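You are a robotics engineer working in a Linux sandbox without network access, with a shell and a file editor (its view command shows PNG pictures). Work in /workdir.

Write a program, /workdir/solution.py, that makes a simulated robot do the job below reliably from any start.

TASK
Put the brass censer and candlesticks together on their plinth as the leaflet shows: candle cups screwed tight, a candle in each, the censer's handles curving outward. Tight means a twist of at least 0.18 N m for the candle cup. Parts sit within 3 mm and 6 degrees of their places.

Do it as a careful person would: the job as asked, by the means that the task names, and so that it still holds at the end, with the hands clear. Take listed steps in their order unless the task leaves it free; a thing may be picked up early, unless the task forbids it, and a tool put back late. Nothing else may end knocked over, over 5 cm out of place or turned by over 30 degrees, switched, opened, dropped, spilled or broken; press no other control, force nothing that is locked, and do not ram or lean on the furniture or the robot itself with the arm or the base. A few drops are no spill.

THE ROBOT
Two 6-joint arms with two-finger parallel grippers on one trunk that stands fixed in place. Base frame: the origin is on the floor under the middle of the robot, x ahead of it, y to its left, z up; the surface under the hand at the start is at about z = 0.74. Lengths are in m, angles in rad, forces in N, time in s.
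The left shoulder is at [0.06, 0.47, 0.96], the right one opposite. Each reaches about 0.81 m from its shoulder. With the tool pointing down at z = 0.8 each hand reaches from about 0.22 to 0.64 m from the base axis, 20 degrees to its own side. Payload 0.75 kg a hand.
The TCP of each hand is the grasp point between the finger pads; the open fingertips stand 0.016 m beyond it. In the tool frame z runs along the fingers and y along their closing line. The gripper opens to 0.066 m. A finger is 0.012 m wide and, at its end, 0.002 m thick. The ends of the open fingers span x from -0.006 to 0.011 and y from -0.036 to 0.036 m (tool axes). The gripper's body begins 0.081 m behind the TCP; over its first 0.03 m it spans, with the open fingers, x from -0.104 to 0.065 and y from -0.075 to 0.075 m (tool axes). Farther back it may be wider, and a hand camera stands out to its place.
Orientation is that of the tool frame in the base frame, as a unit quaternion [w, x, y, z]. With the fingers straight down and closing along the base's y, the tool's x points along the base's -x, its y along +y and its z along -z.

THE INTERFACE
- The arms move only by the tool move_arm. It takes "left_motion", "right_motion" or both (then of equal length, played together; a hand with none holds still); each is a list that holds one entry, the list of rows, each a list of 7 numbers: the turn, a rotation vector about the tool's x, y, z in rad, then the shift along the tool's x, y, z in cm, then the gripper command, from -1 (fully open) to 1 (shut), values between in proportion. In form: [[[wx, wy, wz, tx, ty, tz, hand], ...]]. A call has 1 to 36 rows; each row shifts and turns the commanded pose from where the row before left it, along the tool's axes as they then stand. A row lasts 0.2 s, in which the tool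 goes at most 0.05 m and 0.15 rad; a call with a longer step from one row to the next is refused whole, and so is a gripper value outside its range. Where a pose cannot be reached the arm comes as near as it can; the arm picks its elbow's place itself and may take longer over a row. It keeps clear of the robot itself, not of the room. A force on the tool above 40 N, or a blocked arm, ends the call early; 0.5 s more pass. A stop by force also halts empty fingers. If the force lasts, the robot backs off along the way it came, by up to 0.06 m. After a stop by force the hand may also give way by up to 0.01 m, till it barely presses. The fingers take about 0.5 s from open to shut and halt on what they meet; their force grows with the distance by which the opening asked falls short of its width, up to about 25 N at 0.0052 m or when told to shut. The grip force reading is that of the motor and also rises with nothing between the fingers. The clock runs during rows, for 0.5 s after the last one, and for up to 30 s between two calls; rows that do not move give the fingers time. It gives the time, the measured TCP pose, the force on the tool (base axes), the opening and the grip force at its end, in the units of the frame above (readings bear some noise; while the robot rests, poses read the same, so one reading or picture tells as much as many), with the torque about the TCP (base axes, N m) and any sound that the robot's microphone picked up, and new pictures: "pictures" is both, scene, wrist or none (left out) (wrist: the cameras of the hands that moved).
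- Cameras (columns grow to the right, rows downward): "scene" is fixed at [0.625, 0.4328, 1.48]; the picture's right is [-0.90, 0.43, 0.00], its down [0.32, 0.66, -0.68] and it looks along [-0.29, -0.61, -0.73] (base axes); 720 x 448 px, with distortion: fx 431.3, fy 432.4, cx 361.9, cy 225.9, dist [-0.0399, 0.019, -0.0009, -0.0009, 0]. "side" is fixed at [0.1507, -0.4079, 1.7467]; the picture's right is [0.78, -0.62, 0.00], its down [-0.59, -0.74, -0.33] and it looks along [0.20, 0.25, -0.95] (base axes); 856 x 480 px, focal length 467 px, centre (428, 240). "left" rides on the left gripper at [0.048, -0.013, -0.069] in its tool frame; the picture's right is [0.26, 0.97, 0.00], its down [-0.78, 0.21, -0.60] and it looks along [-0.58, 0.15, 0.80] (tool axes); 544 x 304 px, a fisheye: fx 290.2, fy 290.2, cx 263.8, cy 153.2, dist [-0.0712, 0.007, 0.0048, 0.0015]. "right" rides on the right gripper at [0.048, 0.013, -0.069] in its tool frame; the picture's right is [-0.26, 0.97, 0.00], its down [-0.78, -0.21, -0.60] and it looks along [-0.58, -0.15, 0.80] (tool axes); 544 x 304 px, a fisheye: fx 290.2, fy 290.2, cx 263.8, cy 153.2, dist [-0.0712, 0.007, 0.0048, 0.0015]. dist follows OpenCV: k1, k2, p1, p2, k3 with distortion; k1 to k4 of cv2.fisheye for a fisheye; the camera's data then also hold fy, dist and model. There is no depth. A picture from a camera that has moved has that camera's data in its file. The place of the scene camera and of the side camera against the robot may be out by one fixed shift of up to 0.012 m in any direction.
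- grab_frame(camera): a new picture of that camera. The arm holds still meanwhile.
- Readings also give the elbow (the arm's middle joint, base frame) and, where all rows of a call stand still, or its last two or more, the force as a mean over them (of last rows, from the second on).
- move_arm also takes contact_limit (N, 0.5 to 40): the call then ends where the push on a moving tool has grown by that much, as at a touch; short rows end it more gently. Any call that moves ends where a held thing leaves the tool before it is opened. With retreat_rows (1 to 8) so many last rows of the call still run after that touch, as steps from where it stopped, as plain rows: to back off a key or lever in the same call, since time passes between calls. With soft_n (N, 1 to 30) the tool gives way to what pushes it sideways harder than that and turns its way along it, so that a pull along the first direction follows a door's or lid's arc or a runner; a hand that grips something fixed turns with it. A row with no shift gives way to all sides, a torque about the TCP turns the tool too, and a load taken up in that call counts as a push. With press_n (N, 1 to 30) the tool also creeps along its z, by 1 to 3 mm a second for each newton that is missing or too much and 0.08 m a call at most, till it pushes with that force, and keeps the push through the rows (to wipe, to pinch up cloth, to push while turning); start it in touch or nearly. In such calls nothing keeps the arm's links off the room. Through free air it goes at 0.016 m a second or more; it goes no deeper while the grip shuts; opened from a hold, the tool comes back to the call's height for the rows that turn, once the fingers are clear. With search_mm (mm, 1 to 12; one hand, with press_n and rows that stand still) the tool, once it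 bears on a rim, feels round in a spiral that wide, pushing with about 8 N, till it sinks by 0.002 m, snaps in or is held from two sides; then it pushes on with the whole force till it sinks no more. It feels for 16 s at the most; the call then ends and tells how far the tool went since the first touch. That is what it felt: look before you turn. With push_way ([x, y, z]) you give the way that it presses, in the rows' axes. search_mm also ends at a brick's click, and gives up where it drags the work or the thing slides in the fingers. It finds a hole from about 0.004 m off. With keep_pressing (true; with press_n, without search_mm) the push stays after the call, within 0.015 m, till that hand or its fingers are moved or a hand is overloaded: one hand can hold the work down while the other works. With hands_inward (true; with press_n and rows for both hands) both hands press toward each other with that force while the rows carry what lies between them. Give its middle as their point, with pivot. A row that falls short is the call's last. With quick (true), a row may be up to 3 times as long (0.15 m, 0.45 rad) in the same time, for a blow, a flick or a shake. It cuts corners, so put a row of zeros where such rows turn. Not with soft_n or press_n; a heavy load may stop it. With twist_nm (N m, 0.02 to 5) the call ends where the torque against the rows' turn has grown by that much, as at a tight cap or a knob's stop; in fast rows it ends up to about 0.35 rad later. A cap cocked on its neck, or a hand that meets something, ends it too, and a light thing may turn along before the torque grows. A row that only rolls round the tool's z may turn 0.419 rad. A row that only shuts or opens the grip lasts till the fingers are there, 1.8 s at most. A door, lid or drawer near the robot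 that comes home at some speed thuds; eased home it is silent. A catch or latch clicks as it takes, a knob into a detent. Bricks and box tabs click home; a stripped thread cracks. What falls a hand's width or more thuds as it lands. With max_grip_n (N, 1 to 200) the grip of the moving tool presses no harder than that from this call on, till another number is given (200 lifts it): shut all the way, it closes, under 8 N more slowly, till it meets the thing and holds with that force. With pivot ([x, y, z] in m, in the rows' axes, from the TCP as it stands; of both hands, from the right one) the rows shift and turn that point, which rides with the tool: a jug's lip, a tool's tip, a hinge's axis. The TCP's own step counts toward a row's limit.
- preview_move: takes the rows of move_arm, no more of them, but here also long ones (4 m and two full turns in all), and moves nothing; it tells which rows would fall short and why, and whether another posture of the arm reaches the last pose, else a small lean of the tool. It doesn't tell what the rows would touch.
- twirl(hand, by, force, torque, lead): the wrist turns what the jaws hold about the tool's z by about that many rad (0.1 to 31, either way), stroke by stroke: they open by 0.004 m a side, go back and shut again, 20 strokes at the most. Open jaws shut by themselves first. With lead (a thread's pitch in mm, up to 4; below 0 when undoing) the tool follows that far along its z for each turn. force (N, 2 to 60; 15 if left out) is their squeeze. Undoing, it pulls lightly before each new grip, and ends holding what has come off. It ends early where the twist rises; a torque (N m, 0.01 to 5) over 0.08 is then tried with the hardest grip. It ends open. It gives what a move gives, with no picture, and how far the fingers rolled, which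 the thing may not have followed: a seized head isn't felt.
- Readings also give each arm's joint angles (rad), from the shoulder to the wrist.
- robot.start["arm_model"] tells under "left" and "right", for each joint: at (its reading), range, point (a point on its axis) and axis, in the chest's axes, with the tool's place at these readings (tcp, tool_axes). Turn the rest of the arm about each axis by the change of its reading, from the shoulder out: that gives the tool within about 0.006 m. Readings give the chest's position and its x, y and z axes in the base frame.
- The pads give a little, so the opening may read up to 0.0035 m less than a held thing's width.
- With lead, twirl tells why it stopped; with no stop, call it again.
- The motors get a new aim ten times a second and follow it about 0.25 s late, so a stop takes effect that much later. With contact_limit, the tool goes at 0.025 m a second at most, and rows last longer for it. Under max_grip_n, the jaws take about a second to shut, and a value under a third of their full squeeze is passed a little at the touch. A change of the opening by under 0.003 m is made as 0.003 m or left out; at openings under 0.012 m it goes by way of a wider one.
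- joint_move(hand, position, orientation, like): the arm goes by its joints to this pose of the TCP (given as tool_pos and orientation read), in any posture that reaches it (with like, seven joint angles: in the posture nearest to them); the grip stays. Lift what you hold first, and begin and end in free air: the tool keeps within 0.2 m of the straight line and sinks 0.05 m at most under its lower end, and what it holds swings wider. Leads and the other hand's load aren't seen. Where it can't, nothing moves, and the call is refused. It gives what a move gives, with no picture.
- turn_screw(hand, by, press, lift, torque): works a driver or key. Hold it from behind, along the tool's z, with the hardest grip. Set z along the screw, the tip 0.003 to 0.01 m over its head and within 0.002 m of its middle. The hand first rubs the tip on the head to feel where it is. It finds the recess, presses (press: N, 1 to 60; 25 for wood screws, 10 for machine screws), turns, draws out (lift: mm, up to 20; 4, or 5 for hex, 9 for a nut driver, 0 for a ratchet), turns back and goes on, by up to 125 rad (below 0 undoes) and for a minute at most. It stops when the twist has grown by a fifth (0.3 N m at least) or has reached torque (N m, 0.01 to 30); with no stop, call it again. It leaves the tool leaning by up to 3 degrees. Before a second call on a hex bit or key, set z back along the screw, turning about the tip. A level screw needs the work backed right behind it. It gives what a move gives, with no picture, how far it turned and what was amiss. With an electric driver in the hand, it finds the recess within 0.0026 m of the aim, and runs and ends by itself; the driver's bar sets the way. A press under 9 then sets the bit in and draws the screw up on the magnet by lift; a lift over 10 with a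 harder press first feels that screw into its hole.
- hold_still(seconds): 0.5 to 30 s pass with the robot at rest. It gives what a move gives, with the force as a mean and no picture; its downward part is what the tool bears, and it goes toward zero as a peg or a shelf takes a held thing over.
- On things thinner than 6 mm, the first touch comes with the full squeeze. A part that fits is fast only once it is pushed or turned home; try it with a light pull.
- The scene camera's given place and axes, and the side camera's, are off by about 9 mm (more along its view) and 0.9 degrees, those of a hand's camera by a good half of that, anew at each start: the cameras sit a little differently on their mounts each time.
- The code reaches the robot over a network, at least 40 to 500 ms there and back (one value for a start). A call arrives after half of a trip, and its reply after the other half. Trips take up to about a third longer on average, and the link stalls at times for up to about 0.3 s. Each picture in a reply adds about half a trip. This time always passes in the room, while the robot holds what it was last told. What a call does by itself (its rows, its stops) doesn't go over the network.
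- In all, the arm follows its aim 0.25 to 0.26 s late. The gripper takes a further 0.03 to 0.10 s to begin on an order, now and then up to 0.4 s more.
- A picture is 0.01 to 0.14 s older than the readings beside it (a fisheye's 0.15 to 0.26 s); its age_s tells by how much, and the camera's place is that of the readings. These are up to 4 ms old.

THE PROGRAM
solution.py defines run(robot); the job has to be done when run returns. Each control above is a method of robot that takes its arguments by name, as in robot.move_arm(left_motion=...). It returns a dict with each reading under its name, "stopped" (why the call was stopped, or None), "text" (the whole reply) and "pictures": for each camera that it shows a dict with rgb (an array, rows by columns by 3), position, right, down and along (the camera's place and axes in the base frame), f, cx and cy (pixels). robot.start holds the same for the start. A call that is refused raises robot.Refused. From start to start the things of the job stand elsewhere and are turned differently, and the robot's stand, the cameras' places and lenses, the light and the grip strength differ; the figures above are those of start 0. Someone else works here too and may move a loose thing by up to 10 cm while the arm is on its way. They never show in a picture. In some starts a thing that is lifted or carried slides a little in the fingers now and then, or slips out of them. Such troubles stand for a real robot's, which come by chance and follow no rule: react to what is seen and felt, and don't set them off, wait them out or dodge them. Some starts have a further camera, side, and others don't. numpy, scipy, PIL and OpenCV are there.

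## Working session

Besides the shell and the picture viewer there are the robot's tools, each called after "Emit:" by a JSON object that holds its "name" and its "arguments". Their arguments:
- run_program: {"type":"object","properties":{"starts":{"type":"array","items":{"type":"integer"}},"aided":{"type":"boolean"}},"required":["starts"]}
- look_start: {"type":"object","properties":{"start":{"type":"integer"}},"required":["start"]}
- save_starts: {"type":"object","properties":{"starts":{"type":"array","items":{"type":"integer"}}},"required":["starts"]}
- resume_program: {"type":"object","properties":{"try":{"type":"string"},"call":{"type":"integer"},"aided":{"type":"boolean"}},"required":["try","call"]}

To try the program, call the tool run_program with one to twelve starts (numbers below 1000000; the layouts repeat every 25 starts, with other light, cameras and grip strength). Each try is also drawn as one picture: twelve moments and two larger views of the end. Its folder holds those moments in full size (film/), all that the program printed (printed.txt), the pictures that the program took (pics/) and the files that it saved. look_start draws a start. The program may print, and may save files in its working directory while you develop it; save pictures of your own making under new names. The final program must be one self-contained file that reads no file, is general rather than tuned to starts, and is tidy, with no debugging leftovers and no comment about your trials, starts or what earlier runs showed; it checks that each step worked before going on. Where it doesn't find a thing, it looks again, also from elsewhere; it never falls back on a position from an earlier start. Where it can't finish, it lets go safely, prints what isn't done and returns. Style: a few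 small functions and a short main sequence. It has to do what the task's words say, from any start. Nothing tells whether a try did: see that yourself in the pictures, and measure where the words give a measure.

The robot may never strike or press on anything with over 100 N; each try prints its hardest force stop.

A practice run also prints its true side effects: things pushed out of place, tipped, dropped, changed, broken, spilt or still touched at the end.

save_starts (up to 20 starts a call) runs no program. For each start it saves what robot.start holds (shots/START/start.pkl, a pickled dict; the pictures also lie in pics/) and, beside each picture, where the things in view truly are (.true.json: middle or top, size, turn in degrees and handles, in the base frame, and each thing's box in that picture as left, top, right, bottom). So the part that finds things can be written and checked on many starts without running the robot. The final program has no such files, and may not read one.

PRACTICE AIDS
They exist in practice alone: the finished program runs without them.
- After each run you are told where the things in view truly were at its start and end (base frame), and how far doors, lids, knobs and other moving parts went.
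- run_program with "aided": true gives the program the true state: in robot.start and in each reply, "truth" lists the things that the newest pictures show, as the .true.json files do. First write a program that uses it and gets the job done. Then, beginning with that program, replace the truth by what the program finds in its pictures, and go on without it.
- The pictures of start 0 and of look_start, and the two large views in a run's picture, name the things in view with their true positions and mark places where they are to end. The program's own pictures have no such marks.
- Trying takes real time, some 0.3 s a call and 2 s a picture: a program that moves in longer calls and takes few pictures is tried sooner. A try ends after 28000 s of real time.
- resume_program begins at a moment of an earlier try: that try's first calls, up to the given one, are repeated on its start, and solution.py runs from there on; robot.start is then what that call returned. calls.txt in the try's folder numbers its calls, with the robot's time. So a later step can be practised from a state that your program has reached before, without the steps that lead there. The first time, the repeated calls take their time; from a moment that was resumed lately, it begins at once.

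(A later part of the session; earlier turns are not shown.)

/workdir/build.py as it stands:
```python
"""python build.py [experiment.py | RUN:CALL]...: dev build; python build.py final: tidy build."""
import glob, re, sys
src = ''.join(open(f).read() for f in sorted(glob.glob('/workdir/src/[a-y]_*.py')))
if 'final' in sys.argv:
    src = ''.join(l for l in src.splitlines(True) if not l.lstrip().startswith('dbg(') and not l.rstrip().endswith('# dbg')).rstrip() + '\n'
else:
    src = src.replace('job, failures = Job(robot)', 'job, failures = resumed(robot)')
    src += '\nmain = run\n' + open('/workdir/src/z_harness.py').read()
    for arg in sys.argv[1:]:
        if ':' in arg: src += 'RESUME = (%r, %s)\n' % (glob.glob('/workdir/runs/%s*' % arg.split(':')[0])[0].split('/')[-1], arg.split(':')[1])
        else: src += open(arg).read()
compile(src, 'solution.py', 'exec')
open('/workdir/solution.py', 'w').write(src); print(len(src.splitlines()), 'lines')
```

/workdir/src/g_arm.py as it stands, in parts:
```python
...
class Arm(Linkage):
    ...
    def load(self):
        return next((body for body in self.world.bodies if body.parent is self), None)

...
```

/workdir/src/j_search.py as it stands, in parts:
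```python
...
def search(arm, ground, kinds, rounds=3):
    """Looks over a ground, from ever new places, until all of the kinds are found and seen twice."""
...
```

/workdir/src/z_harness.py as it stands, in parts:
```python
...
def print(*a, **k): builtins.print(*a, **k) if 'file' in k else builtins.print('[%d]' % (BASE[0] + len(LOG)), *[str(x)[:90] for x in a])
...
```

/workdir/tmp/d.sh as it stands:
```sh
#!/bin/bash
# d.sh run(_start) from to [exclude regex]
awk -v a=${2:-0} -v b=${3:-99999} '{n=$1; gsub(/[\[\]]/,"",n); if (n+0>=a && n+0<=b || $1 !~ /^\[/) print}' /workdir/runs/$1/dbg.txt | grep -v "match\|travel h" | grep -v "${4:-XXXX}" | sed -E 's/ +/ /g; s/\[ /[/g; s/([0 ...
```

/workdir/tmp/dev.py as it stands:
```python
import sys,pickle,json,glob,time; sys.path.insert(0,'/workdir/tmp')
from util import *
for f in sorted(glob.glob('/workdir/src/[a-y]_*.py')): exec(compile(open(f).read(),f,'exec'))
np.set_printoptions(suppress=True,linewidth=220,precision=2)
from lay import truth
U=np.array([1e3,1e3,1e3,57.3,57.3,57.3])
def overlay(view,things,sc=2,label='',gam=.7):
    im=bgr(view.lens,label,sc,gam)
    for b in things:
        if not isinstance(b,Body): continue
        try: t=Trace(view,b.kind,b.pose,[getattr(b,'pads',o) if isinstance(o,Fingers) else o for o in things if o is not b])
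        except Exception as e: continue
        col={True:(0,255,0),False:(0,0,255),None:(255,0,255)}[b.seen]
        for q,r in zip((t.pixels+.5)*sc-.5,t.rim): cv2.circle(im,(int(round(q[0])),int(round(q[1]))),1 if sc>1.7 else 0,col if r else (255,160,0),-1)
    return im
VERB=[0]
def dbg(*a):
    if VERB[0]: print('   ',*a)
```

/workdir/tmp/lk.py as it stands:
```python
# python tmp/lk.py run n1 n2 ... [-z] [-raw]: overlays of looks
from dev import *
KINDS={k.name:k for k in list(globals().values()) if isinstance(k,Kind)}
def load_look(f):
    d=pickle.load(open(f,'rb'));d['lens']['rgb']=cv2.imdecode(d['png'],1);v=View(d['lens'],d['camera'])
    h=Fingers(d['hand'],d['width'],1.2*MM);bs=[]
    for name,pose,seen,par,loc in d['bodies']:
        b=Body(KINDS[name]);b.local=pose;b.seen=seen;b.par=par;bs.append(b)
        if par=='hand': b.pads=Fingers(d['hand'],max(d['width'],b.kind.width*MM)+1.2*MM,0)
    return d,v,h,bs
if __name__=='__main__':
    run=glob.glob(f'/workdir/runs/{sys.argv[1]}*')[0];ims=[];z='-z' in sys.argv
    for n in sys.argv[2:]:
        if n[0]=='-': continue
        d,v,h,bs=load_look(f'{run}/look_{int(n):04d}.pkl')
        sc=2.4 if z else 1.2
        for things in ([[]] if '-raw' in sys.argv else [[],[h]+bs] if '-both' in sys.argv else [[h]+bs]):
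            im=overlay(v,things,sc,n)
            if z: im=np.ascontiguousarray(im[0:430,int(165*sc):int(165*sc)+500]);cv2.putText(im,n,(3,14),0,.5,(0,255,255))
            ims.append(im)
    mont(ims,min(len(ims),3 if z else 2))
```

View /workdir/runs/019_start1/film.png

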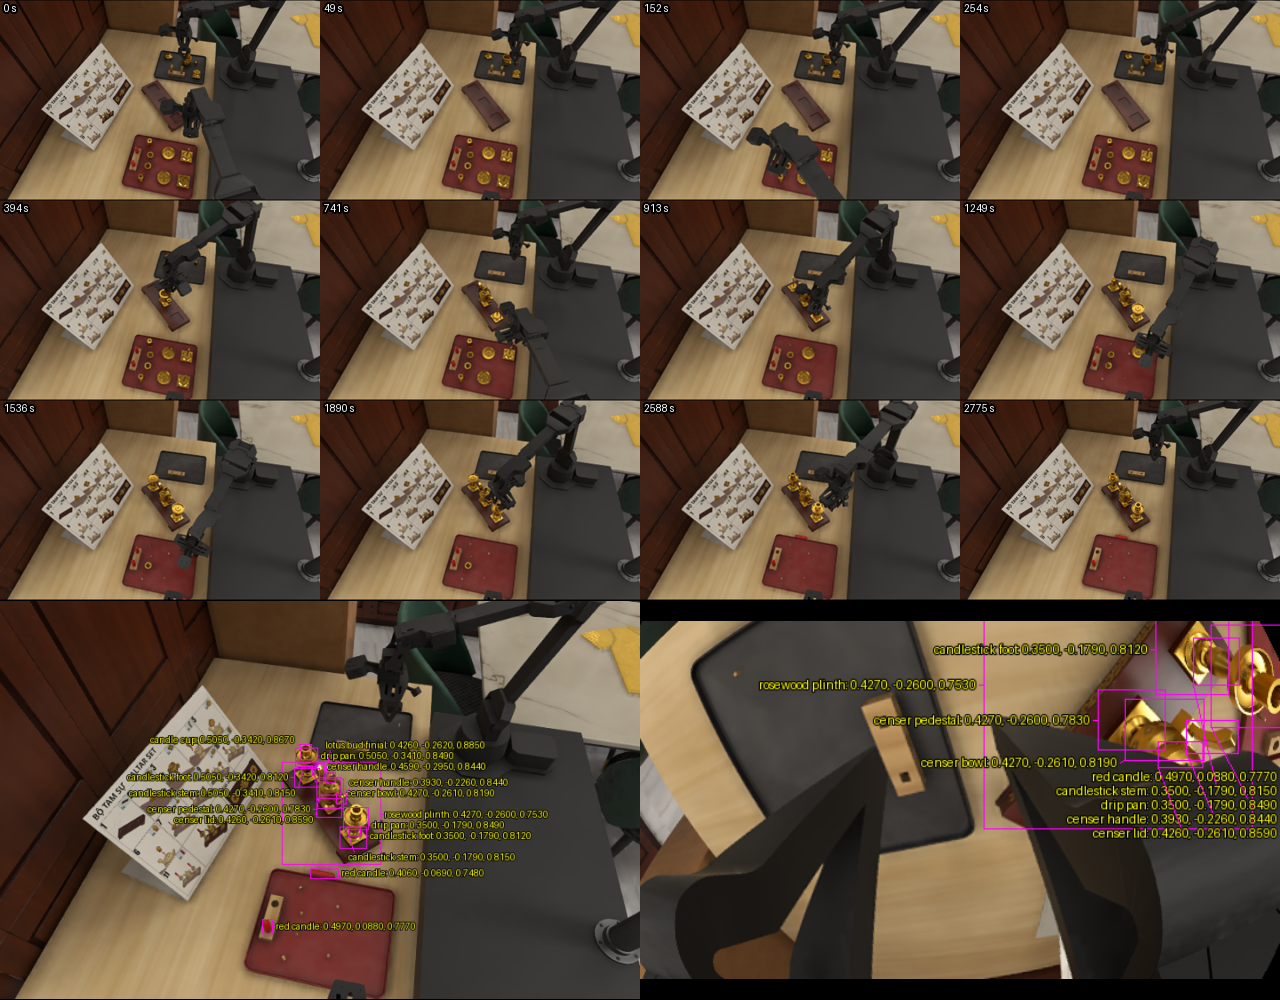

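```bash
cd /workdir && awk '{n=$1; gsub(/[\[\]]/,"",n); if (n+0>=960 && n+0<=1400) print}' runs/019_start1/dbg.txt | grep -v "match\|travel h\|  line\|  down\|look\|pick off" | sed -E 's/ +/ /g; s/\[ /[/g' | cut -c1-140 | head -120
```

```text
[961] closed 25.4 32.9
[963] stroke 0.9 turns False 0.13 25.4 [0.81 0.29 1.79 -0.01 1. -0.02] [0.39 -0.43 98.12]
[964] stroke 1.4 turns False 0.12 25.0 [0.81 0.29 1.79 -0.01 1. 2.87] [0.39 -0.43 98.12]
[972] closed 24.6 32.8
[974] stroke 1.8 turns False 0.12 24.6 [0.81 0.29 1.79 -0. 1.01 -0.04] [0.56 -0.49 97.43]
[975] stroke 2.3 turns False 0.11 24.6 [0.81 0.29 1.79 -0.01 1. 2.86] [0.56 -0.49 97.43]
[982] closed 24.6 32.5
[984] stroke 2.8 turns False -0.0 24.6 [0.81 0.29 1.78 -0.01 1.01 -0.04] [0.39 -0.36 96.49]
[985] stroke 3.2 turns False 0.1 24.6 [0.81 0.29 1.79 -0.01 1.01 2.86] [0.39 -0.36 96.49]
[994] closed 25.4 33.1
[996] stroke 3.7 turns False 0.12 25.4 [0.81 0.3 1.79 -0. 1. -0.05] [0.45 -0.25 95.73]
[997] STOP move_arm stopped in row 26 (right hand): the torque grew by the amount asked; the commanded pose is now the measured one
[997] stroke 4.2 turns True -0.16 24.6 [0.81 0.3 1.79 -0.01 1. 2.29] [0.45 -0.25 95.73]
[1011] closed 25.4 33.1
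[1013] firm -0.03 -2.911 25.0
[1014] firm 0.083 -2.909 25.0
[1015] firm 0.001 -2.894 25.0
[1016] firm 0.002 -2.889 25.0
[1017] firm 0.142 -2.887 25.0
[1018] firm -0.02 -2.869 25.0
[1019] firm 0.112 -2.868 25.0
[1020] firm 0.122 -2.868 25.0
[1021] firm 0.152 -2.859 24.6
[1022] firm 0.16 -2.85 24.6
[1023] firm 0.181 -2.843 24.6
[1024] firm 0.168 -2.836 24.6
[1025] firm 0.128 -2.827 24.6
[1026] firm 0.158 -2.822 24.6
[1027] firm 0.188 -2.815 24.6
[1028] firm 0.116 -2.803 24.6
[1029] firm 0.187 -2.798 24.6
[1030] firm 0.197 -2.793 24.6
[1031] firm 0.168 -2.782 24.6
[1032] firm 0.217 -2.779 24.6
[1033] STOP move_arm stopped in row 14 (right hand): the held thing left the tool; the commanded pose is now the measured one
[1033] TROUBLE the right arm was stopped in row 14 (right hand): the held thing left the tool; the commanded pose is now the measured one
[1034] state saved candle cup
[1034] plan right candle cup pitch 0 strain 1.3
[1054] closed 25.0 32.7
[1056] STOP move_arm stopped in row 5 (right hand): the torque grew by the amount asked; the commanded pose is now the measured one
[1056] stroke 0.4 turns True -0.1 25.0 [0.83 0.29 1.81 -0.02 0.98 0.22] [0.25 0.02 94.57]
[1070] closed 25.4 32.8
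[1072] firm -0.035 -2.974 25.4
[1073] firm 0.045 -2.969 25.4
[1074] firm 0.218 -2.969 25.4
[1075] firm 0.257 -2.967 25.4
[1076] firm 0.26 -2.958 25.4
[1077] firm 0.093 -2.937 25.4
[1078] firm 0.147 -2.934 25.4
[1079] firm 0.265 -2.932 25.4
[1080] firm 0.153 -2.913 25.0
[1081] firm 0.144 -2.906 25.0
[1082] firm 0.174 -2.897 25.0
[1083] firm 0.163 -2.892 25.0
[1084] firm 0.144 -2.887 25.0
[1085] firm 0.166 -2.882 25.0
[1086] firm 0.225 -2.876 25.0
[1087] firm 0.212 -2.861 25.0
[1088] firm 0.227 -2.857 25.0
[1089] firm 0.23 -2.854 25.0
[1090] firm 0.179 -2.841 25.0
[1091] firm 0.244 -2.838 25.0
[1098] left candle cup None [0.69 0.52 -2.89] 0.7
[1098] state saved candle cup
[1098] plan right candle cup pitch 30 strain 4.0
[1098] plan left candle cup pitch 0 strain 0.0
[1115] closed 24.6 32.8
[1118] in hand True [0.23 -0.37 -0.46 0.47 0.84 -0.02] 24.6
[1133] lowered candle cup 0 [-0.43 2.47 4.18 0.8 0.49 0.08]
[1137] plan right candle cup pitch 0 strain 0.2
[1158] closed 24.6 33.4
[1161] in hand True [0.56 -0.17 -0.07 0.58 0.24 0.01] 24.6
[1185] lowered candle cup 0 [-1.22 -0.04 0.66 -0.8 1.29 0.39]
[1187] stroke 0.5 turns False 0.03 24.6 [0.29 0.45 1.53 -0.01 1.13 2.78] [-0.92 0.8 98.67]
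[1201] closed 24.6 32.3
[1203] stroke 0.9 turns False 0.03 24.6 [0.3 0.45 1.52 -0.02 1.15 -0.01] [0.91 -0.01 97.86]
[1204] stroke 1.4 turns False -0.01 24.6 [0.3 0.46 1.52 -0.02 1.15 2.88] [0.91 -0.01 97.86]
[1216] closed 25.0 33.3
[1218] stroke 1.8 turns False 0.05 25.0 [0.31 0.46 1.51 -0.04 1.15 -0.02] [1.13 -0.06 96.65]
[1219] stroke 2.3 turns False 0.03 24.6 [0.31 0.47 1.51 -0.04 1.15 2.87] [1.13 -0.06 96.65]
[1231] closed 25.4 32.6
[1233] stroke 2.8 turns False 0.04 25.4 [0.31 0.47 1.5 -0.05 1.17 -0.04] [1.26 -0.08 95.73]
[1234] stroke 3.2 turns False 0.02 25.0 [0.31 0.47 1.5 -0.05 1.17 2.85] [1.26 -0.08 95.73]
[1242] closed 25.4 32.7
[1244] stroke 3.7 turns False 0.12 24.6 [0.28 0.41 1.61 0.01 1.01 -0.04] [1.01 -0.33 95.16]
[1245] STOP move_arm stopped in row 31 (right hand): the torque grew by the amount asked; the commanded pose is now the measured one
[1245] stroke 4.2 turns True -0.08 24.6 [0.28 0.41 1.61 0.02 1.01 2.72] [1.01 -0.33 95.16]
[1255] closed 24.6 33.2
[1257] firm 0.005 -2.916 24.6
[1258] firm 0.083 -2.913 24.6
[1259] firm 0.23 -2.911 24.6
[1260] firm 0.276 -2.904 24.6
[1261] firm 0.247 -2.897 24.6
[1262] firm 0.284 -2.892 24.6
[1269] left candle cup None [1.03 0.06 -3.76] 0.9
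[1269] state saved candle
[1269] plan right candle pitch 21 strain 2.3
[1269] plan left candle pitch 7 strain 1.4
[1285] closed 14.8 10.2
[1286] MOVED candle [1.86 -1.89 6.51 -2.01 -1.93 -0.01] 36
[1288] in hand True [-2.4 -0.34 -6.25 0.29 -1.69 -0.09] 14.8
[1305] lowered candle 0 [-1.61 4.1 4.83 0.79 0.41 0.53]
[1309] plan right candle pitch 0 strain 0.1
[1326] closed 15.2 9.6
[1329] in hand True [-1.41 -0.88 -0.05 0.68 0.19 0.01] 15.2
[1333] MOVED candle [3.29 1.94 -2.63 1.37 -2.19 -0.16] 43
[1347] lowered candle 0 [1.2 0.26 11.99 -0.6 0.63 -0.14]
[1360] lowered candle 1 [-1.41 -1.46 11.96 -1.14 0.87 0.23]
[1376] lowered candle 2 [1.66 0.66 11.88 -1.01 0.66 -0.04]
[1380] MOVED candle [-0.59 -0.79 -5.63 -0.17 0.09 0. ] 73
[1390] lowered candle 3 [1.92 1.05 1.4 -0.98 0.5 0.3 ]
[1396] TROUBLE the candle has not stayed where it was put
[1396] state saved candle
[1399] recognise candle [0. 0.]
```

```bash
cd /workdir && bash tmp/d.sh 019_start1 1270 1400 "  line" | cut -c1-110
```

```text
[1276] look l [-0.2 -0.1 0.2 0.2 -0.1 0. ] plin!54/35 cand+79/79 cand+72/51
[1278] look l [-0.5 0.6 0.7 -0.6 -0.1 -0.6] cand+80/83 cand+69/47
[1280] look l [0. -0.7 -1. 0.1 -0. -0. ] plin!52/54 rack+85/95 cand+76/65 cand+73/48
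[1282] look l [0.3 -0.2 -0.2 0.1 0. -0. ] rack+85/95 cand+76/64 cand+71/45
[1283] pick off [0.2 -0.2 3.7 ]
[1285] closed 14.8 10.2
[1286] MOVED candle [1.8 -1.8 6.5 -2.0 -1.9 -0.0] 36
[1286] look l [-0.4 0.2 0.4 -0.1 0.2 -0. ] rack+85/97 cand+72/56 cand+73/47
[1288] look l [-0.5 0.7 -0.1 -0.1 -0.1 -0.2] cand+75/59 cand+69/51
[1288] in hand True [-2.4 -0.3 -6.2 0.2 -1.6 -0.0] 14.8
[1291] look l [-0.3 0.3 -0.1 0.2 0.1 -0. ] cand+73/79 cand+85/82
[1293] look l [-0.3 0.1 0.1 0. -0. -0. ] cand+75/80 cand+86/83
[1295] look l [-0. 0.2 -0.1 -0. 0. -0. ] cand+75/75 cand+86/86
[1297] down [-0.5 0.1 11.2 -0.4 0.1 0.2] [1. 6. -9. -5. 6. 2.]
[1298] down [-0.7 0.3 10.8 -0.4 0.1 0.2] [1. 8. -9. -5. 6. 2.]
[1299] down [-1.6 3.2 6.6 0.2 0.4 0.1] [1. 2. -9. -5. 2. 2.]
[1300] down [-1.7 3.0 5.9 0.2 0.4 0.1] [1. 6. -9. -5. 2. 2.]
[1301] down [-1.9 3.5 4.8 0.4 0.1 0.1] [-1. 10. -9. 1. 4. -3.]
[1302] down [-1.9 3.3 4.9 0.4 0.1 0.1] [-1. 8. -7. 1. 2. -3.]
[1303] down [-1.9 3.2 4.8 0.4 0.1 0.1] [-1. 9. -7. 1. 2. -3.]
[1305] look l [0.2 -0. 0.2 0. 0.2 -0. ] cand+76/81 cand+87/89
[1305] lowered candle 0 [-1.6 4.1 4.8 0.7 0.4 0.5]
[1307] look l [0.3 -0.8 0.7 0.1 0.1 0.4] cand+75/82 cand+85/82
[1309] look l [-0.1 -0.3 -0.1 -0.1 -0.1 0.1] cand+86/85
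[1309] plan right candle pitch 0 strain 0.1
[1315] look r [-0.4 -0.7 -0.1 0.1 -0.1 0.1] 
[1317] look r [0.3 0. -0.3 0.1 0. 0. ] 
[1319] look r [0.1 -0.1 -0.3 0.1 -0. 0. ] cand+80/86
[1321] look r [-0.1 0.2 0.1 -0.1 0. -0. ] cand+80/88
[1324] pick off [-0.8 -0.3 -0.9]
[1326] closed 15.2 9.6
[1327] look r [0. 0. 0. 0. 0. 0.] cand+72/62
[1329] look r [-0.2 -0.1 -0.2 0.1 -0.1 -0. ] cand+81/87
[1329] in hand True [-1.4 -0.8 -0.0 0.6 0.1 0.0] 15.2
[1333] MOVED candle [3.2 1.9 -2.6 1.3 -2.1 -0.1] 43
[1333] look r [-0.4 0. -0.1 0. 0.1 0.3] lid+78/76 bowl+74/87 pan+80/98 foot+80/90 cand+67/62 pan+82/99
[1335] look r [0.4 0.1 0.2 -0.1 -0. 0.1] lid+77/88 bowl+76/97 fini+71/57 pan+81/94 foot+77/83 cand+70/63 pan+7
[1337] look r [0.2 -0.2 0.3 -0. 0.1 0.1] lid+76/81 bowl+79/97 fini+70/82 pede+80/77 pan+82/94 foot+77/87 foot+
[1339] look r [-0. 0.1 -0.2 -0. -0. -0.1] lid+77/77 bowl+80/93 fini+70/82 pede+80/76 hand+76/73 pan+82/98 foot
[1342] down [1.2 0.5 14.4 -0.0 0.2 -0.1] [0. 3. -2. -2. 3. -2.]
[1343] down [0.8 -0.1 12.1 -0.2 0.3 -0.1] [0. 6. -4. -2. 4. -2.]
[1344] down [1.1 0.1 12.0 -0.2 0.2 -0.1] [0. 10. -4. -2. 6. 0.]
[1345] down [1.2 0.1 11.9 -0.2 0.2 -0.1] [2. 12. -2. -2. 4. 0.]
[1347] look r [-0. 0.2 0.1 -0. 0.1 0.1] lid+75/73 bowl+77/92 fini+72/85 pede+80/80 hand+74/68 pan+80/92 foot+7
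[1347] lowered candle 0 [1.2 0.2 11.9 -0.6 0.6 -0.1]
[1349] look r [-0. -0. -0.1 0.1 -0.1 0. ] lid+76/83 bowl+78/93 fini+71/87 pan+80/91 foot+78/88 cand+66/64 pan+
[1351] look r [0.3 0. 0. -0. -0. 0.1] lid+76/78 bowl+80/96 fini+69/78 hand+76/85 pan+82/98 foot+77/83 cand+66/
[1356] down [-1.8 -1.7 12.9 -0.7 0.6 0.2] [-1. 1. -4. 2. -5. -0.]
[1357] down [-1.8 -1.7 11.9 -0.8 0.5 0.2] [-1. 8. -4. 2. -5. -0.]
[1358] down [-1.5 -1.1 11.8 -0.7 0.6 0.2] [-1. 14. -4. 2. -1. -0.]
[1360] look r [-0.1 -0.1 -0. -0. -0. -0. ] lid+74/73 bowl+78/94 fini+70/87 hand+79/93 pan+81/99 foot+76/70 foo
[1360] lowered candle 1 [-1.4 -1.4 11.9 -1.1 0.8 0.2]
[1362] look r [-0.1 0. 0.1 -0. -0. 0. ] lid+78/85 bowl+78/89 fini+67/87 pan+81/98 foot+77/89 cand+66/73 pan+78
[1364] look r [0.2 0. 0.1 -0. 0. 0. ] lid+75/79 bowl+76/91 fini+69/79 hand+75/73 pan+81/99 foot+76/88 cand+64/
[1371] down [0.5 -0.3 13.7 -0.4 0.1 0.0] [1. 2. -7. 3. 2. -1.]
[1372] down [0.9 -0.0 12.2 -0.4 0.2 0.0] [1. 4. -7. 3. 7. -1.]
[1373] down [0.9 -0.0 12.2 -0.4 0.2 0.0] [1. 10. -7. 3. 6. -1.]
[1374] down [1.3 0.4 11.9 -0.5 0.3 -0.0] [1. 11. -3. 3. 4. -1.]
[1376] look r [-0.2 0.1 -0. -0. 0. -0. ] lid+75/73 bowl+78/96 fini+73/88 pede+79/79 pan+81/93 foot+78/73 cand+
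[1376] lowered candle 2 [1.6 0.6 11.8 -1.0 0.6 -0.0]
[1378] look r [-0.1 0.1 -0. 0. -0. -0. ] lid+75/84 bowl+77/95 fini+69/86 pan+82/99 foot+75/77 cand+61/61 pan+7
[1380] MOVED candle [-0.5 -0.7 -5.6 -0.1 0.0 0. ] 73
[1380] look r [0.1 -0. 0. -0. -0. 0. ] lid+76/78 bowl+80/93 fini+68/85 hand+76/75 pan+82/99 foot+77/78 cand+59
[1383] down [0.6 0.6 8.6 -0.2 0.2 -0.3] [-1. 3. -3. 0. 6. -5.]
[1384] down [3.2 2.9 6. 0.3 -0.2 0.1] [1. -0. 7. -2. 3. 4.]
[1385] down [4.2 4.0 4.6 0.7 -0.5 -0.2] [1. -0. 10. -2. 3. -5.]
[1386] down [3.1 2.7 2.9 0.5 -0.4 -0.2] [1. 2. 4. 1. 6. -2.]
[1387] down [2.3 1.5 2.6 0.2 -0.3 -0.1] [1. 10. 4. 2. 1. -2.]
[1388] down [2.3 1.7 2.0 0.2 -0.3 0.2] [-1. 13. 3. 2. 2. 5.]
[1390] look r [0.3 0.1 0. -0. 0.1 0. ] lid+76/71 bowl+78/91 fini+73/89 hand+76/90 pan+81/97 foot+75/69 cand+57
[1390] lowered candle 3 [1.9 1.0 1.4 -0.9 0.5 0.3 ]
[1392] look r [-0.1 -0.1 0.2 0.1 -0. -0.1] lid+75/70 bowl+77/87 fini+74/87 hand+67/85 pan+81/98 foot+74/57 can
[1394] look r [0.3 -0. -0.3 0. 0.1 0. ] lid+77/95 bowl+70/89 pan+77/99 foot+76/80 cand!38/0 pan+79/98
[1396] look r [-0.2 0.6 -0.2 -0.1 -0. -0. ] lid+81/80 bowl+77/77 pan+76/99 foot+80/92 cand!46/0 pan+80/98
[1396] TROUBLE the candle has not stayed where it was put
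[1396] state saved candle
[1399] look r [0.6 -0.2 0.6 -0. 0.2 0.1] lid+76/92 bowl+73/93 fini+74/79 pede+81/93 hand+75/55 cup+80/99 pan+8
[1399] recognise candle [0. 0.]
```

```bash
cd /workdir/tmp && python lk.py 019_start1 1282 1286 1321 1329 1333 1339 1347 1390 1392 -z && grep -n "def mont" -A8 util.py
```

```text
Traceback (most recent call last):
  File "/workdir/tmp/lk.py", line 15, in <module>
    d,v,h,bs=load_look(f'{run}/look_{int(n):04d}.pkl')
             ~~~~~~~~~^^^^^^^^^^^^^^^^^^^^^^^^^^^^^^^^
  File "/workdir/tmp/lk.py", line 5, in load_look
    d=pickle.load(open(f,'rb'));d['lens']['rgb']=cv2.imdecode(d['png'],1);v=View(d['lens'],d['camera'])
                  ~~~~^^^^^^^^
FileNotFoundError: [Errno 2] No such file or directory: '/workdir/runs/019_start17/look_1282.pkl'
```

View /workdir/tmp/a.png

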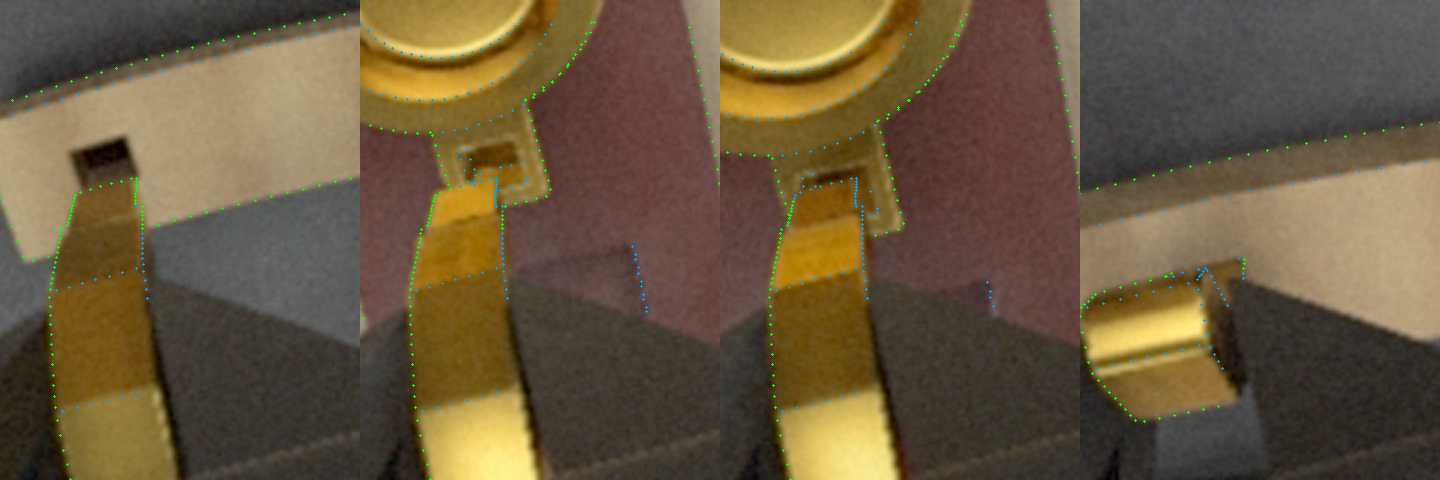

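```bash
cd /workdir/tmp && sed -i "s|run=glob.glob(f'/workdir/runs/{sys.argv\[1\]}\*')\[0\]|run=sorted(glob.glob(f'/workdir/runs/{sys.argv[1]}*'))[0]|" lk.py && sed -i "s|glob.glob('/workdir/runs/%s\*' % arg.split(':')\[0\])\[0\]|sorted(glob.glob('/workdir/runs/%s*' % arg.split(':')[0]))[0]|" ../build.py && python lk.py 019_start1 1282 1286 1321 1329 1333 1347 1390 1392 1394 -z && grep -n "def mont" -A8 util.py
```

```text
2:def mont(ims,cols,out='/workdir/tmp/a.png'):
3-    ims=list(ims)
4-    while len(ims)%cols: ims.append(ims[0]*0)
5-    cv2.imwrite(out,np.vstack([np.hstack(ims[i:i+cols]) for i in range(0,len(ims),cols)]))
6-def bgr(p,label='',sc=1,gam=1):
7-    im=np.ascontiguousarray(p['rgb'][...,::-1])
8-    if gam!=1: im=(255*(im/255.)**gam).astype(np.uint8)
9-    if sc!=1: im=cv2.resize(im,None,fx=sc,fy=sc,interpolation=cv2.INTER_CUBIC if sc>1 else cv2.INTER_AREA)
10-    cv2.putText(im,str(label),(3,14),0,0.5,(0,255,255)); return im
```

View /workdir/tmp/a.png

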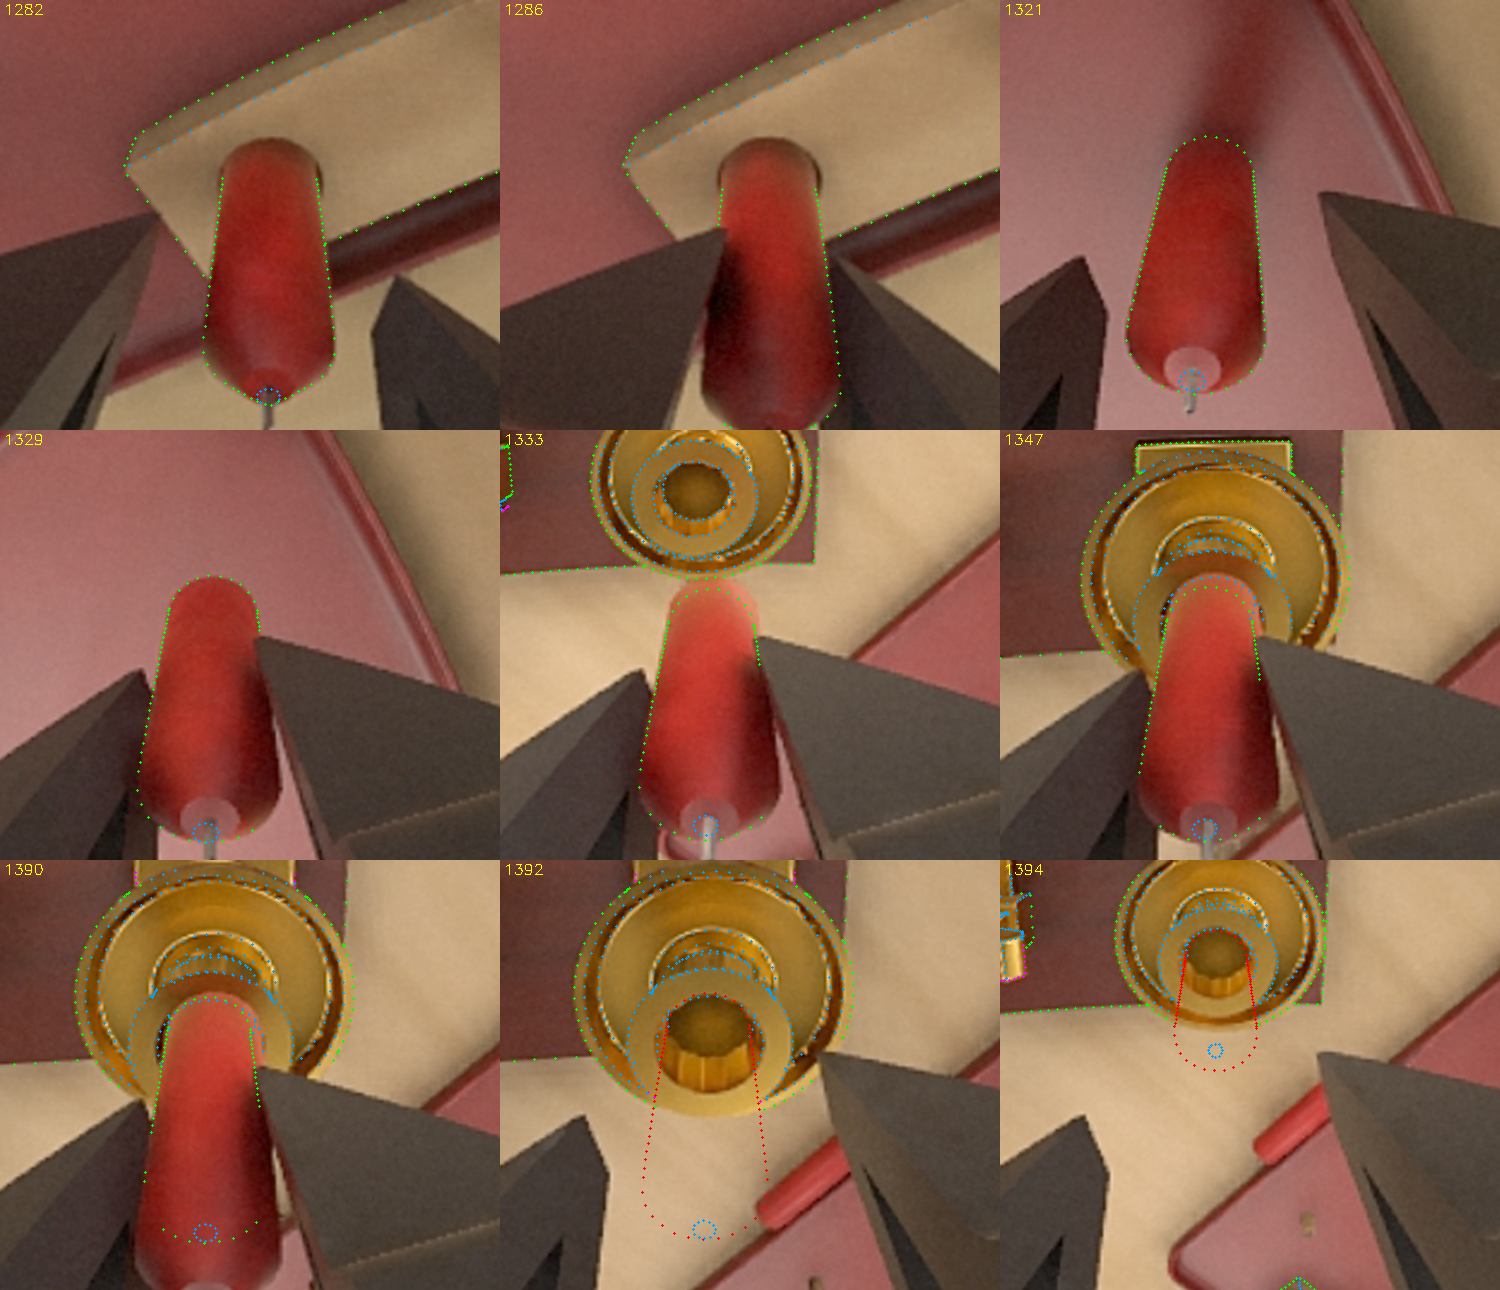

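```bash
cd /workdir && python - <<'E'
import pickle
s,L=pickle.load(open('runs/019_start1/log.pkl','rb'))
print([k for k in L[1390][2] if not k.startswith(('left','right'))])
import re,glob
for f in glob.glob('runs/019*/log.pkl'):
    s,L=pickle.load(open(f,'rb'))
    for i,(n,kw,r) in enumerate(L):
        t=r.get('text','')
        m=re.search(r'.*(sound|thud|click|crack|heard).*',t)
        if m: print(f[5:16],i+1,m[0][:150])
E
bash tmp/d.sh 019_start17 125 170 "  line" | cut -c1-110; bash tmp/d.sh 019_start17 236 280 "  line" | cut -c1-110
```

```text
['stopped', 'text', 'clock', 'chest position', 'chest axes', 'heard']
019_start1/ 1391 heard: thud
[125] look r [0.4 -1.3 -0.1 0.2 0.1 0.2] 
[127] look r [0.4 0.4 -0.3 0. 0.1 0. ] bowl+72/83
[129] look r [-0.2 0.1 0.3 -0.1 -0. -0. ] bowl+71/85
[131] look r [-0. -0.1 0.1 -0. -0.1 -0. ] lid!50/93 bowl+70/90
[133] pick off [0.3 0.7 -0.0]
[135] closed 51.8 32.8
[136] look r [0. 0.1 -0. -0. -0. 0. ] lid!49/90 bowl+69/87
[137] STOP move_arm stopped in row 8 (right hand): the held thing left the tool; the commanded pose is now the
[137] TROUBLE the bowl has left the fingers
[138] state saved bowl
[143] look r [-0.4 1.2 -0.1 -0.2 0.1 -0.4] 
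[146] look r [-0.3 0.7 0.9 -0.1 -0.1 -0. ] hand+73/93 hand+70/92
[146] plan right bowl pitch 0 strain 0.0
[149] look r [-0.3 -1.8 -0.1 0.3 0. 0.5] 
[151] look r [-0.3 0.1 0.7 -0. -0.1 -0.1] bowl+70/82
[153] look r [0.1 -0.2 -0.1 -0. 0.1 0. ] bowl+71/86
[155] look r [-0.1 -0.2 -0.2 0.1 0. 0. ] bowl+71/87
[155] pick off [0.1 0.2 0.8]
[157] closed 51.8 33.1
[158] look r [-0. 0.1 -0. -0. -0. 0. ] lid!54/88 bowl+67/82
[160] look r [-0.2 0.2 0.2 -0.1 -0. 0. ] bowl+71/88
[160] in hand True [-0.0 -0.0 0.0 -0.1 -0.0 0.3] 51.8
[164] look r [-0.8 2. -0.7 -0.3 -0.2 -0.1] pede+70/72 hand+82/98 bowl+69/86
[166] MOVED bowl [-0.8 -0.1 -6.2 -0.0 0.8 0. ] 96
[166] look r [-0.1 0.5 0.1 -0.1 0.1 -0.1] pede+72/66 hand+82/98 bowl+65/79
[168] look r [0.4 -0.3 -0.1 0.1 0.1 0.1] pede+74/72 hand+82/99 bowl+69/86
[170] look r [0.2 0.1 -0.2 -0.1 -0.1 0. ] pede+77/95 hand+80/97 bowl+66/83
[238] pick off [-1.3 -0.1 -1.3]
[240] closed 11.2 32.9
[241] look r [0.2 -0.1 0.1 -0. -0. 0. ] rack+81/93 hand+74/68
[243] look r [-0. 0.1 0.1 0. -0. 0. ] rack+81/91 hand+71/63
[243] in hand True [-0.0 1. 0.0 -1.1 -0.6 0.1] 11.0
[244] STOP move_arm stopped in row 5 (right hand): the held thing left the tool; the commanded pose is now the
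[244] TROUBLE the handle has left the fingers
[245] state saved handle
[249] look r [-1.7 -0.5 -0.4 0.1 -0.5 -0.1] pede+71/60 bowl+61/82
[249] recognise handle [0.0 0.0]
[249] recognise handle [0.0 0.0]
[252] look r [0.4 0.3 1.1 -0. 0.2 0. ] 
[252] recognise handle [0.0 0.0]
[252] recognise handle [0.0 0. ]
[256] look r [0.5 -0.8 0.4 0.2 -0.3 0. ] 
[256] recognise handle [0.0 0.1]
[256] recognise handle [0.0 0. ]
[260] look r [0.1 0.3 -0.3 -0.1 -0.1 0.2] bowl+71/62
[263] look r [-0.5 0.9 -0. -0.1 -0.2 -0. ] 
[266] look r [-0.4 0.4 0.7 -0.1 -0.1 -0. ] hand!41/32
[266] forget handle
[266] plan right handle pitch 0 strain 0.9
[269] MOVED handle [1.9 3.3 -3.0 2.0 1.3 20.3 ] 136
[269] look r [-1.6 0.8 1.8 0.2 -0.6 0. ] 
[271] MOVED handle [-3.5 -5.7 -5.9 0.5 1.2 5.7] 28
[271] look r [0.3 0.8 1.3 -0.2 -0.4 0.1] 
[273] look r [0.3 0.5 -0.3 -0.1 -0. 0. ] lid+77/89 rack+80/90 hand!50/54
[275] look r [0.2 0.2 0.1 -0.1 -0. 0. ] lid+75/87 rack+81/91 hand!42/53
[275] pick off [0.3 0.3 1.5 ]
[277] closed 0.0 26.5
[277] TROUBLE the handle is not between the fingers
[278] state saved handle
```

```bash
cd /workdir && bash tmp/d.sh 019_start1 735 765 "  line" | cut -c1-110; bash tmp/d.sh 019_start3 1125 1210 "  line\|  down" | cut -c1-110;  bash tmp/d.sh 019_start3 1250 1423 "  line\|  down\|look" | cut -c1-110
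```

```text
[738] look r [0.8 -0.1 -0.3 0.2 -0.1 0.1] pan+83/94
[740] look r [0. 0. 0. 0. 0. 0.] pan!5/0
[742] look r [0. 0. 0. 0. 0. 0.] pan!4/0
[742] TROUBLE the drip pan is not where it was
[742] state saved drip pan
[748] look l [-0.1 1.3 0.7 0.3 -0.2 -0.1] foot+72/83
[751] look l [-0. 1.8 0.8 0. -0.1 -0.2] pan+68/27 foot+76/97
[751] plan right drip pan pitch 0 strain 0.2
[756] look r [0.4 0.5 0.1 -0. -0.3 -0.1] cand+81/60 pan+83/96
[758] look r [0.5 0.2 -0.1 -0. 0. 0. ] pan+82/90
[760] look r [0.1 -0.2 0. 0.1 0.1 -0. ] pan+78/71
[762] look r [0.1 -0. -0.1 0. 0.1 -0. ] pan+77/75
[763] pick off [-0.1 -0.3 0.7]
[765] closed 55.4 32.7
[1126] look l [0.1 -0.3 0.2 0.2 -0.1 -0. ] pan+72/92
[1126] lowered drip pan 0 [-1.7 2.0 2.8 0.0 0.1 -0.2 ]
[1128] look l [-0. -0.3 0.1 0.2 -0.1 0. ] pan+75/96
[1130] look l [-0.2 -0.1 -0.2 0. -0. 0.1] pan+78/96
[1130] plan right drip pan pitch 14 strain 1.7
[1136] look r [-0.1 1. 0.8 -0. 0. 0. ] cand+86/92
[1136] TROUBLE the drip pan is not where it was
[1136] state saved drip pan
[1142] look l [0.2 -0.4 -0.2 0.1 0.1 0.1] pan+81/99
[1145] look l [1. 0.6 0.4 0.1 0.1 0. ] hand+76/95 pan+75/97 foot+74/72
[1145] plan right drip pan pitch 14 strain 1.7
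[1150] look r [-0.6 0.5 -0.1 -0. -0.2 0. ] pan+81/79
[1152] look r [0.5 -0. -0.2 0. 0. 0.1] pan+78/91
[1154] look r [-0.2 -0.4 0.4 -0.2 -0. 0.2] pan+78/84
[1156] look r [-0. -0.4 -0.1 -0.2 0. 0. ] pan+59/56
[1163] pick off [0.2 1.2 -2.2]
[1165] closed 52.5 32.8
[1166] MOVED drip pan [5.3 9.0 -0.5 -0.5 -0.2 0.2] 79
[1166] look r [0.2 0.2 0.4 -0. -0.1 -0. ] pan+71/60
[1168] look r [-0.2 0.3 -0.9 -0. 0.1 0. ] pan+77/82
[1168] in hand True [-9.9 -0.1 3.2 0.4 0.3 -0.4 ] 52.5
[1172] look r [-0. -0. 0.2 0.1 0.2 0.2] pede+76/89 bowl+75/81 foot+75/77 stem+75/90 pan+73/85
[1174] look r [0.6 -0.3 -0.5 0.1 0.2 0.1] pede+77/93 foot+79/91 stem+75/73 pan+74/92
[1176] look r [0.3 -0.2 0.3 0.1 0.3 0. ] foot+77/94 pan+73/92
[1178] look r [0. -0.3 0.2 0. 0.2 0.1] foot+77/94 pan+74/88
[1188] TROUBLE the drip pan has left the fingers
[1189] state saved drip pan
[1193] look r [0.3 1.2 -0.2 -0.3 0.3 -0. ] pede+79/96 bowl+77/95 pan+83/97 foot+60/51 stem!38/0
[1193] recognise drip pan [0.7 0.7]
[1193] left drip pan True [0.6 0.5 0.8] 1.4
[1193] state saved candle cup
[1193] plan right candle cup pitch 40 strain 44.6
[1193] plan left candle cup pitch 7 strain 1.4
[1199] look l [-1.4 -2.6 -1.1 -0.3 -0.1 0.2] cup+77/95 cup+74/76 cand+81/73
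[1201] look l [-0.2 -0.5 -0.2 -0.1 -0. 0.1] plin!67/12 cup+78/99 cup+76/77 cand+81/75
[1203] look l [0. -0.4 -0. 0.1 -0. 0. ] cup+73/90 cup+72/80 rack+83/99 cand+73/70
[1205] look l [0.1 -0.2 -0.1 0. 0. 0. ] cup+71/79 cup+70/77 rack+82/99 cand+77/74
[1206] pick off [-0.3 0.5 -0.2]
[1208] closed 24.4 32.9
[1209] look l [-0.1 -0. -0.1 -0. -0.1 0. ] cup+70/75 cup+66/72 rack+84/100 cand+76/72
[1251] closed 23.3 33.0
[1254] in hand True [-0.2 -0.5 -1. 2.0 -0.6 -2.4] 22.6
[1258] TROUBLE the candlestick foot is not where it was
[1270] lowered candle cup 0 [-7.9 -7.6 2.0 0.3 1.0 0.3]
[1274] state saved candle cup
[1274] plan right candle cup pitch 7 strain 1.2
[1291] pick off [-0.7 -1.9 -10.1]
[1293] closed 22.6 32.9
[1296] in hand True [0.0 0.0 -0.9 0.2 -2.1 -0.0] 22.6
[1318] lowered candle cup 0 [0.0 -0.6 0.4 -0.1 0.6 -0.4 ]
[1325] pick off [0.0 -0.7 -3.8 ]
[1327] closed 24.4 33.3
[1329] stroke 0.5 turns False 0.0 24.4 [0.8 0.6 1.2 -0.0 1.1 2.8 ] [0.7 0.1 98.9]
[1339] pick off [0. 0.2 1.0]
[1341] closed 24.8 33.1
[1343] stroke 0.9 turns False 0.0 24.4 [0.8 0.6 1.2 -0.0 1.1 -0.0] [0.3 0.7 98.1]
[1344] stroke 1.4 turns False 0.0 24.4 [0.8 0.7 1.0 -0.0 1.4 2.8] [0.3 0.7 98.1]
[1351] pick off [-0.0 0.0 -0.6 ]
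[1353] closed 24.4 32.8
[1355] stroke 1.8 turns False 0.0 24.4 [0.8 0.6 1.2 -0.0 1.2 2.5] [0.4 0.6 97.3]
[1356] stroke 1.9 turns False 0.0 24.4 [0.8 0.6 1.2 -0.0 1.2 2.9] [0.4 0.6 97.3]
[1363] pick off [0.1 0.4 3.0]
[1365] closed 25.2 33.3
[1367] stroke 2.4 turns False 0.0 24.4 [0.8 0.6 1.2 -0.0 1.2 0.0] [0.4 0.8 96.9]
[1368] stroke 2.8 turns False 0.0 24.4 [0.8 0.6 1.2 -0.0 1.2 2.9] [0.4 0.8 96.9]
[1376] pick off [0.6 -0.1 3.4]
[1378] closed 25.2 33.1
[1380] stroke 3.3 turns False 0.0 24.4 [0.8 0.6 1.2 -0.0 1.2 0.0] [0.3 1.0 95.9]
[1381] stroke 3.8 turns False 0.0 24.4 [0.8 0.6 1.2 -0.0 1.2 2.9] [0.3 1.0 95.9]
[1386] pick off [0.5 -0.0 0.7 ]
[1388] closed 25.2 32.7
[1390] STOP move_arm stopped in row 22 (right hand): the torque grew by the amount asked; the commanded pose i
[1390] stroke 4.2 turns True -0.1 24.8 [0.8 0.6 1.2 -0.0 1.2 -1.0] [0.1 0.9 95.6]
[1402] pick off [5.8 6.7 10.9]
[1404] closed 0.0 24.0
[1404] TROUBLE the candle cup is not between the fingers
[1405] state saved candle cup
[1410] recognise candle cup [0.6 0.6]
[1410] plan right candle cup pitch 0 strain 1.2
[1413] TROUBLE the candle cup is not where it was
[1413] state saved candle cup
[1417] recognise candle cup [0.6 0.6]
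[1417] plan right candle cup pitch 0 strain 1.3
[1420] TROUBLE the candle cup is not where it was
```

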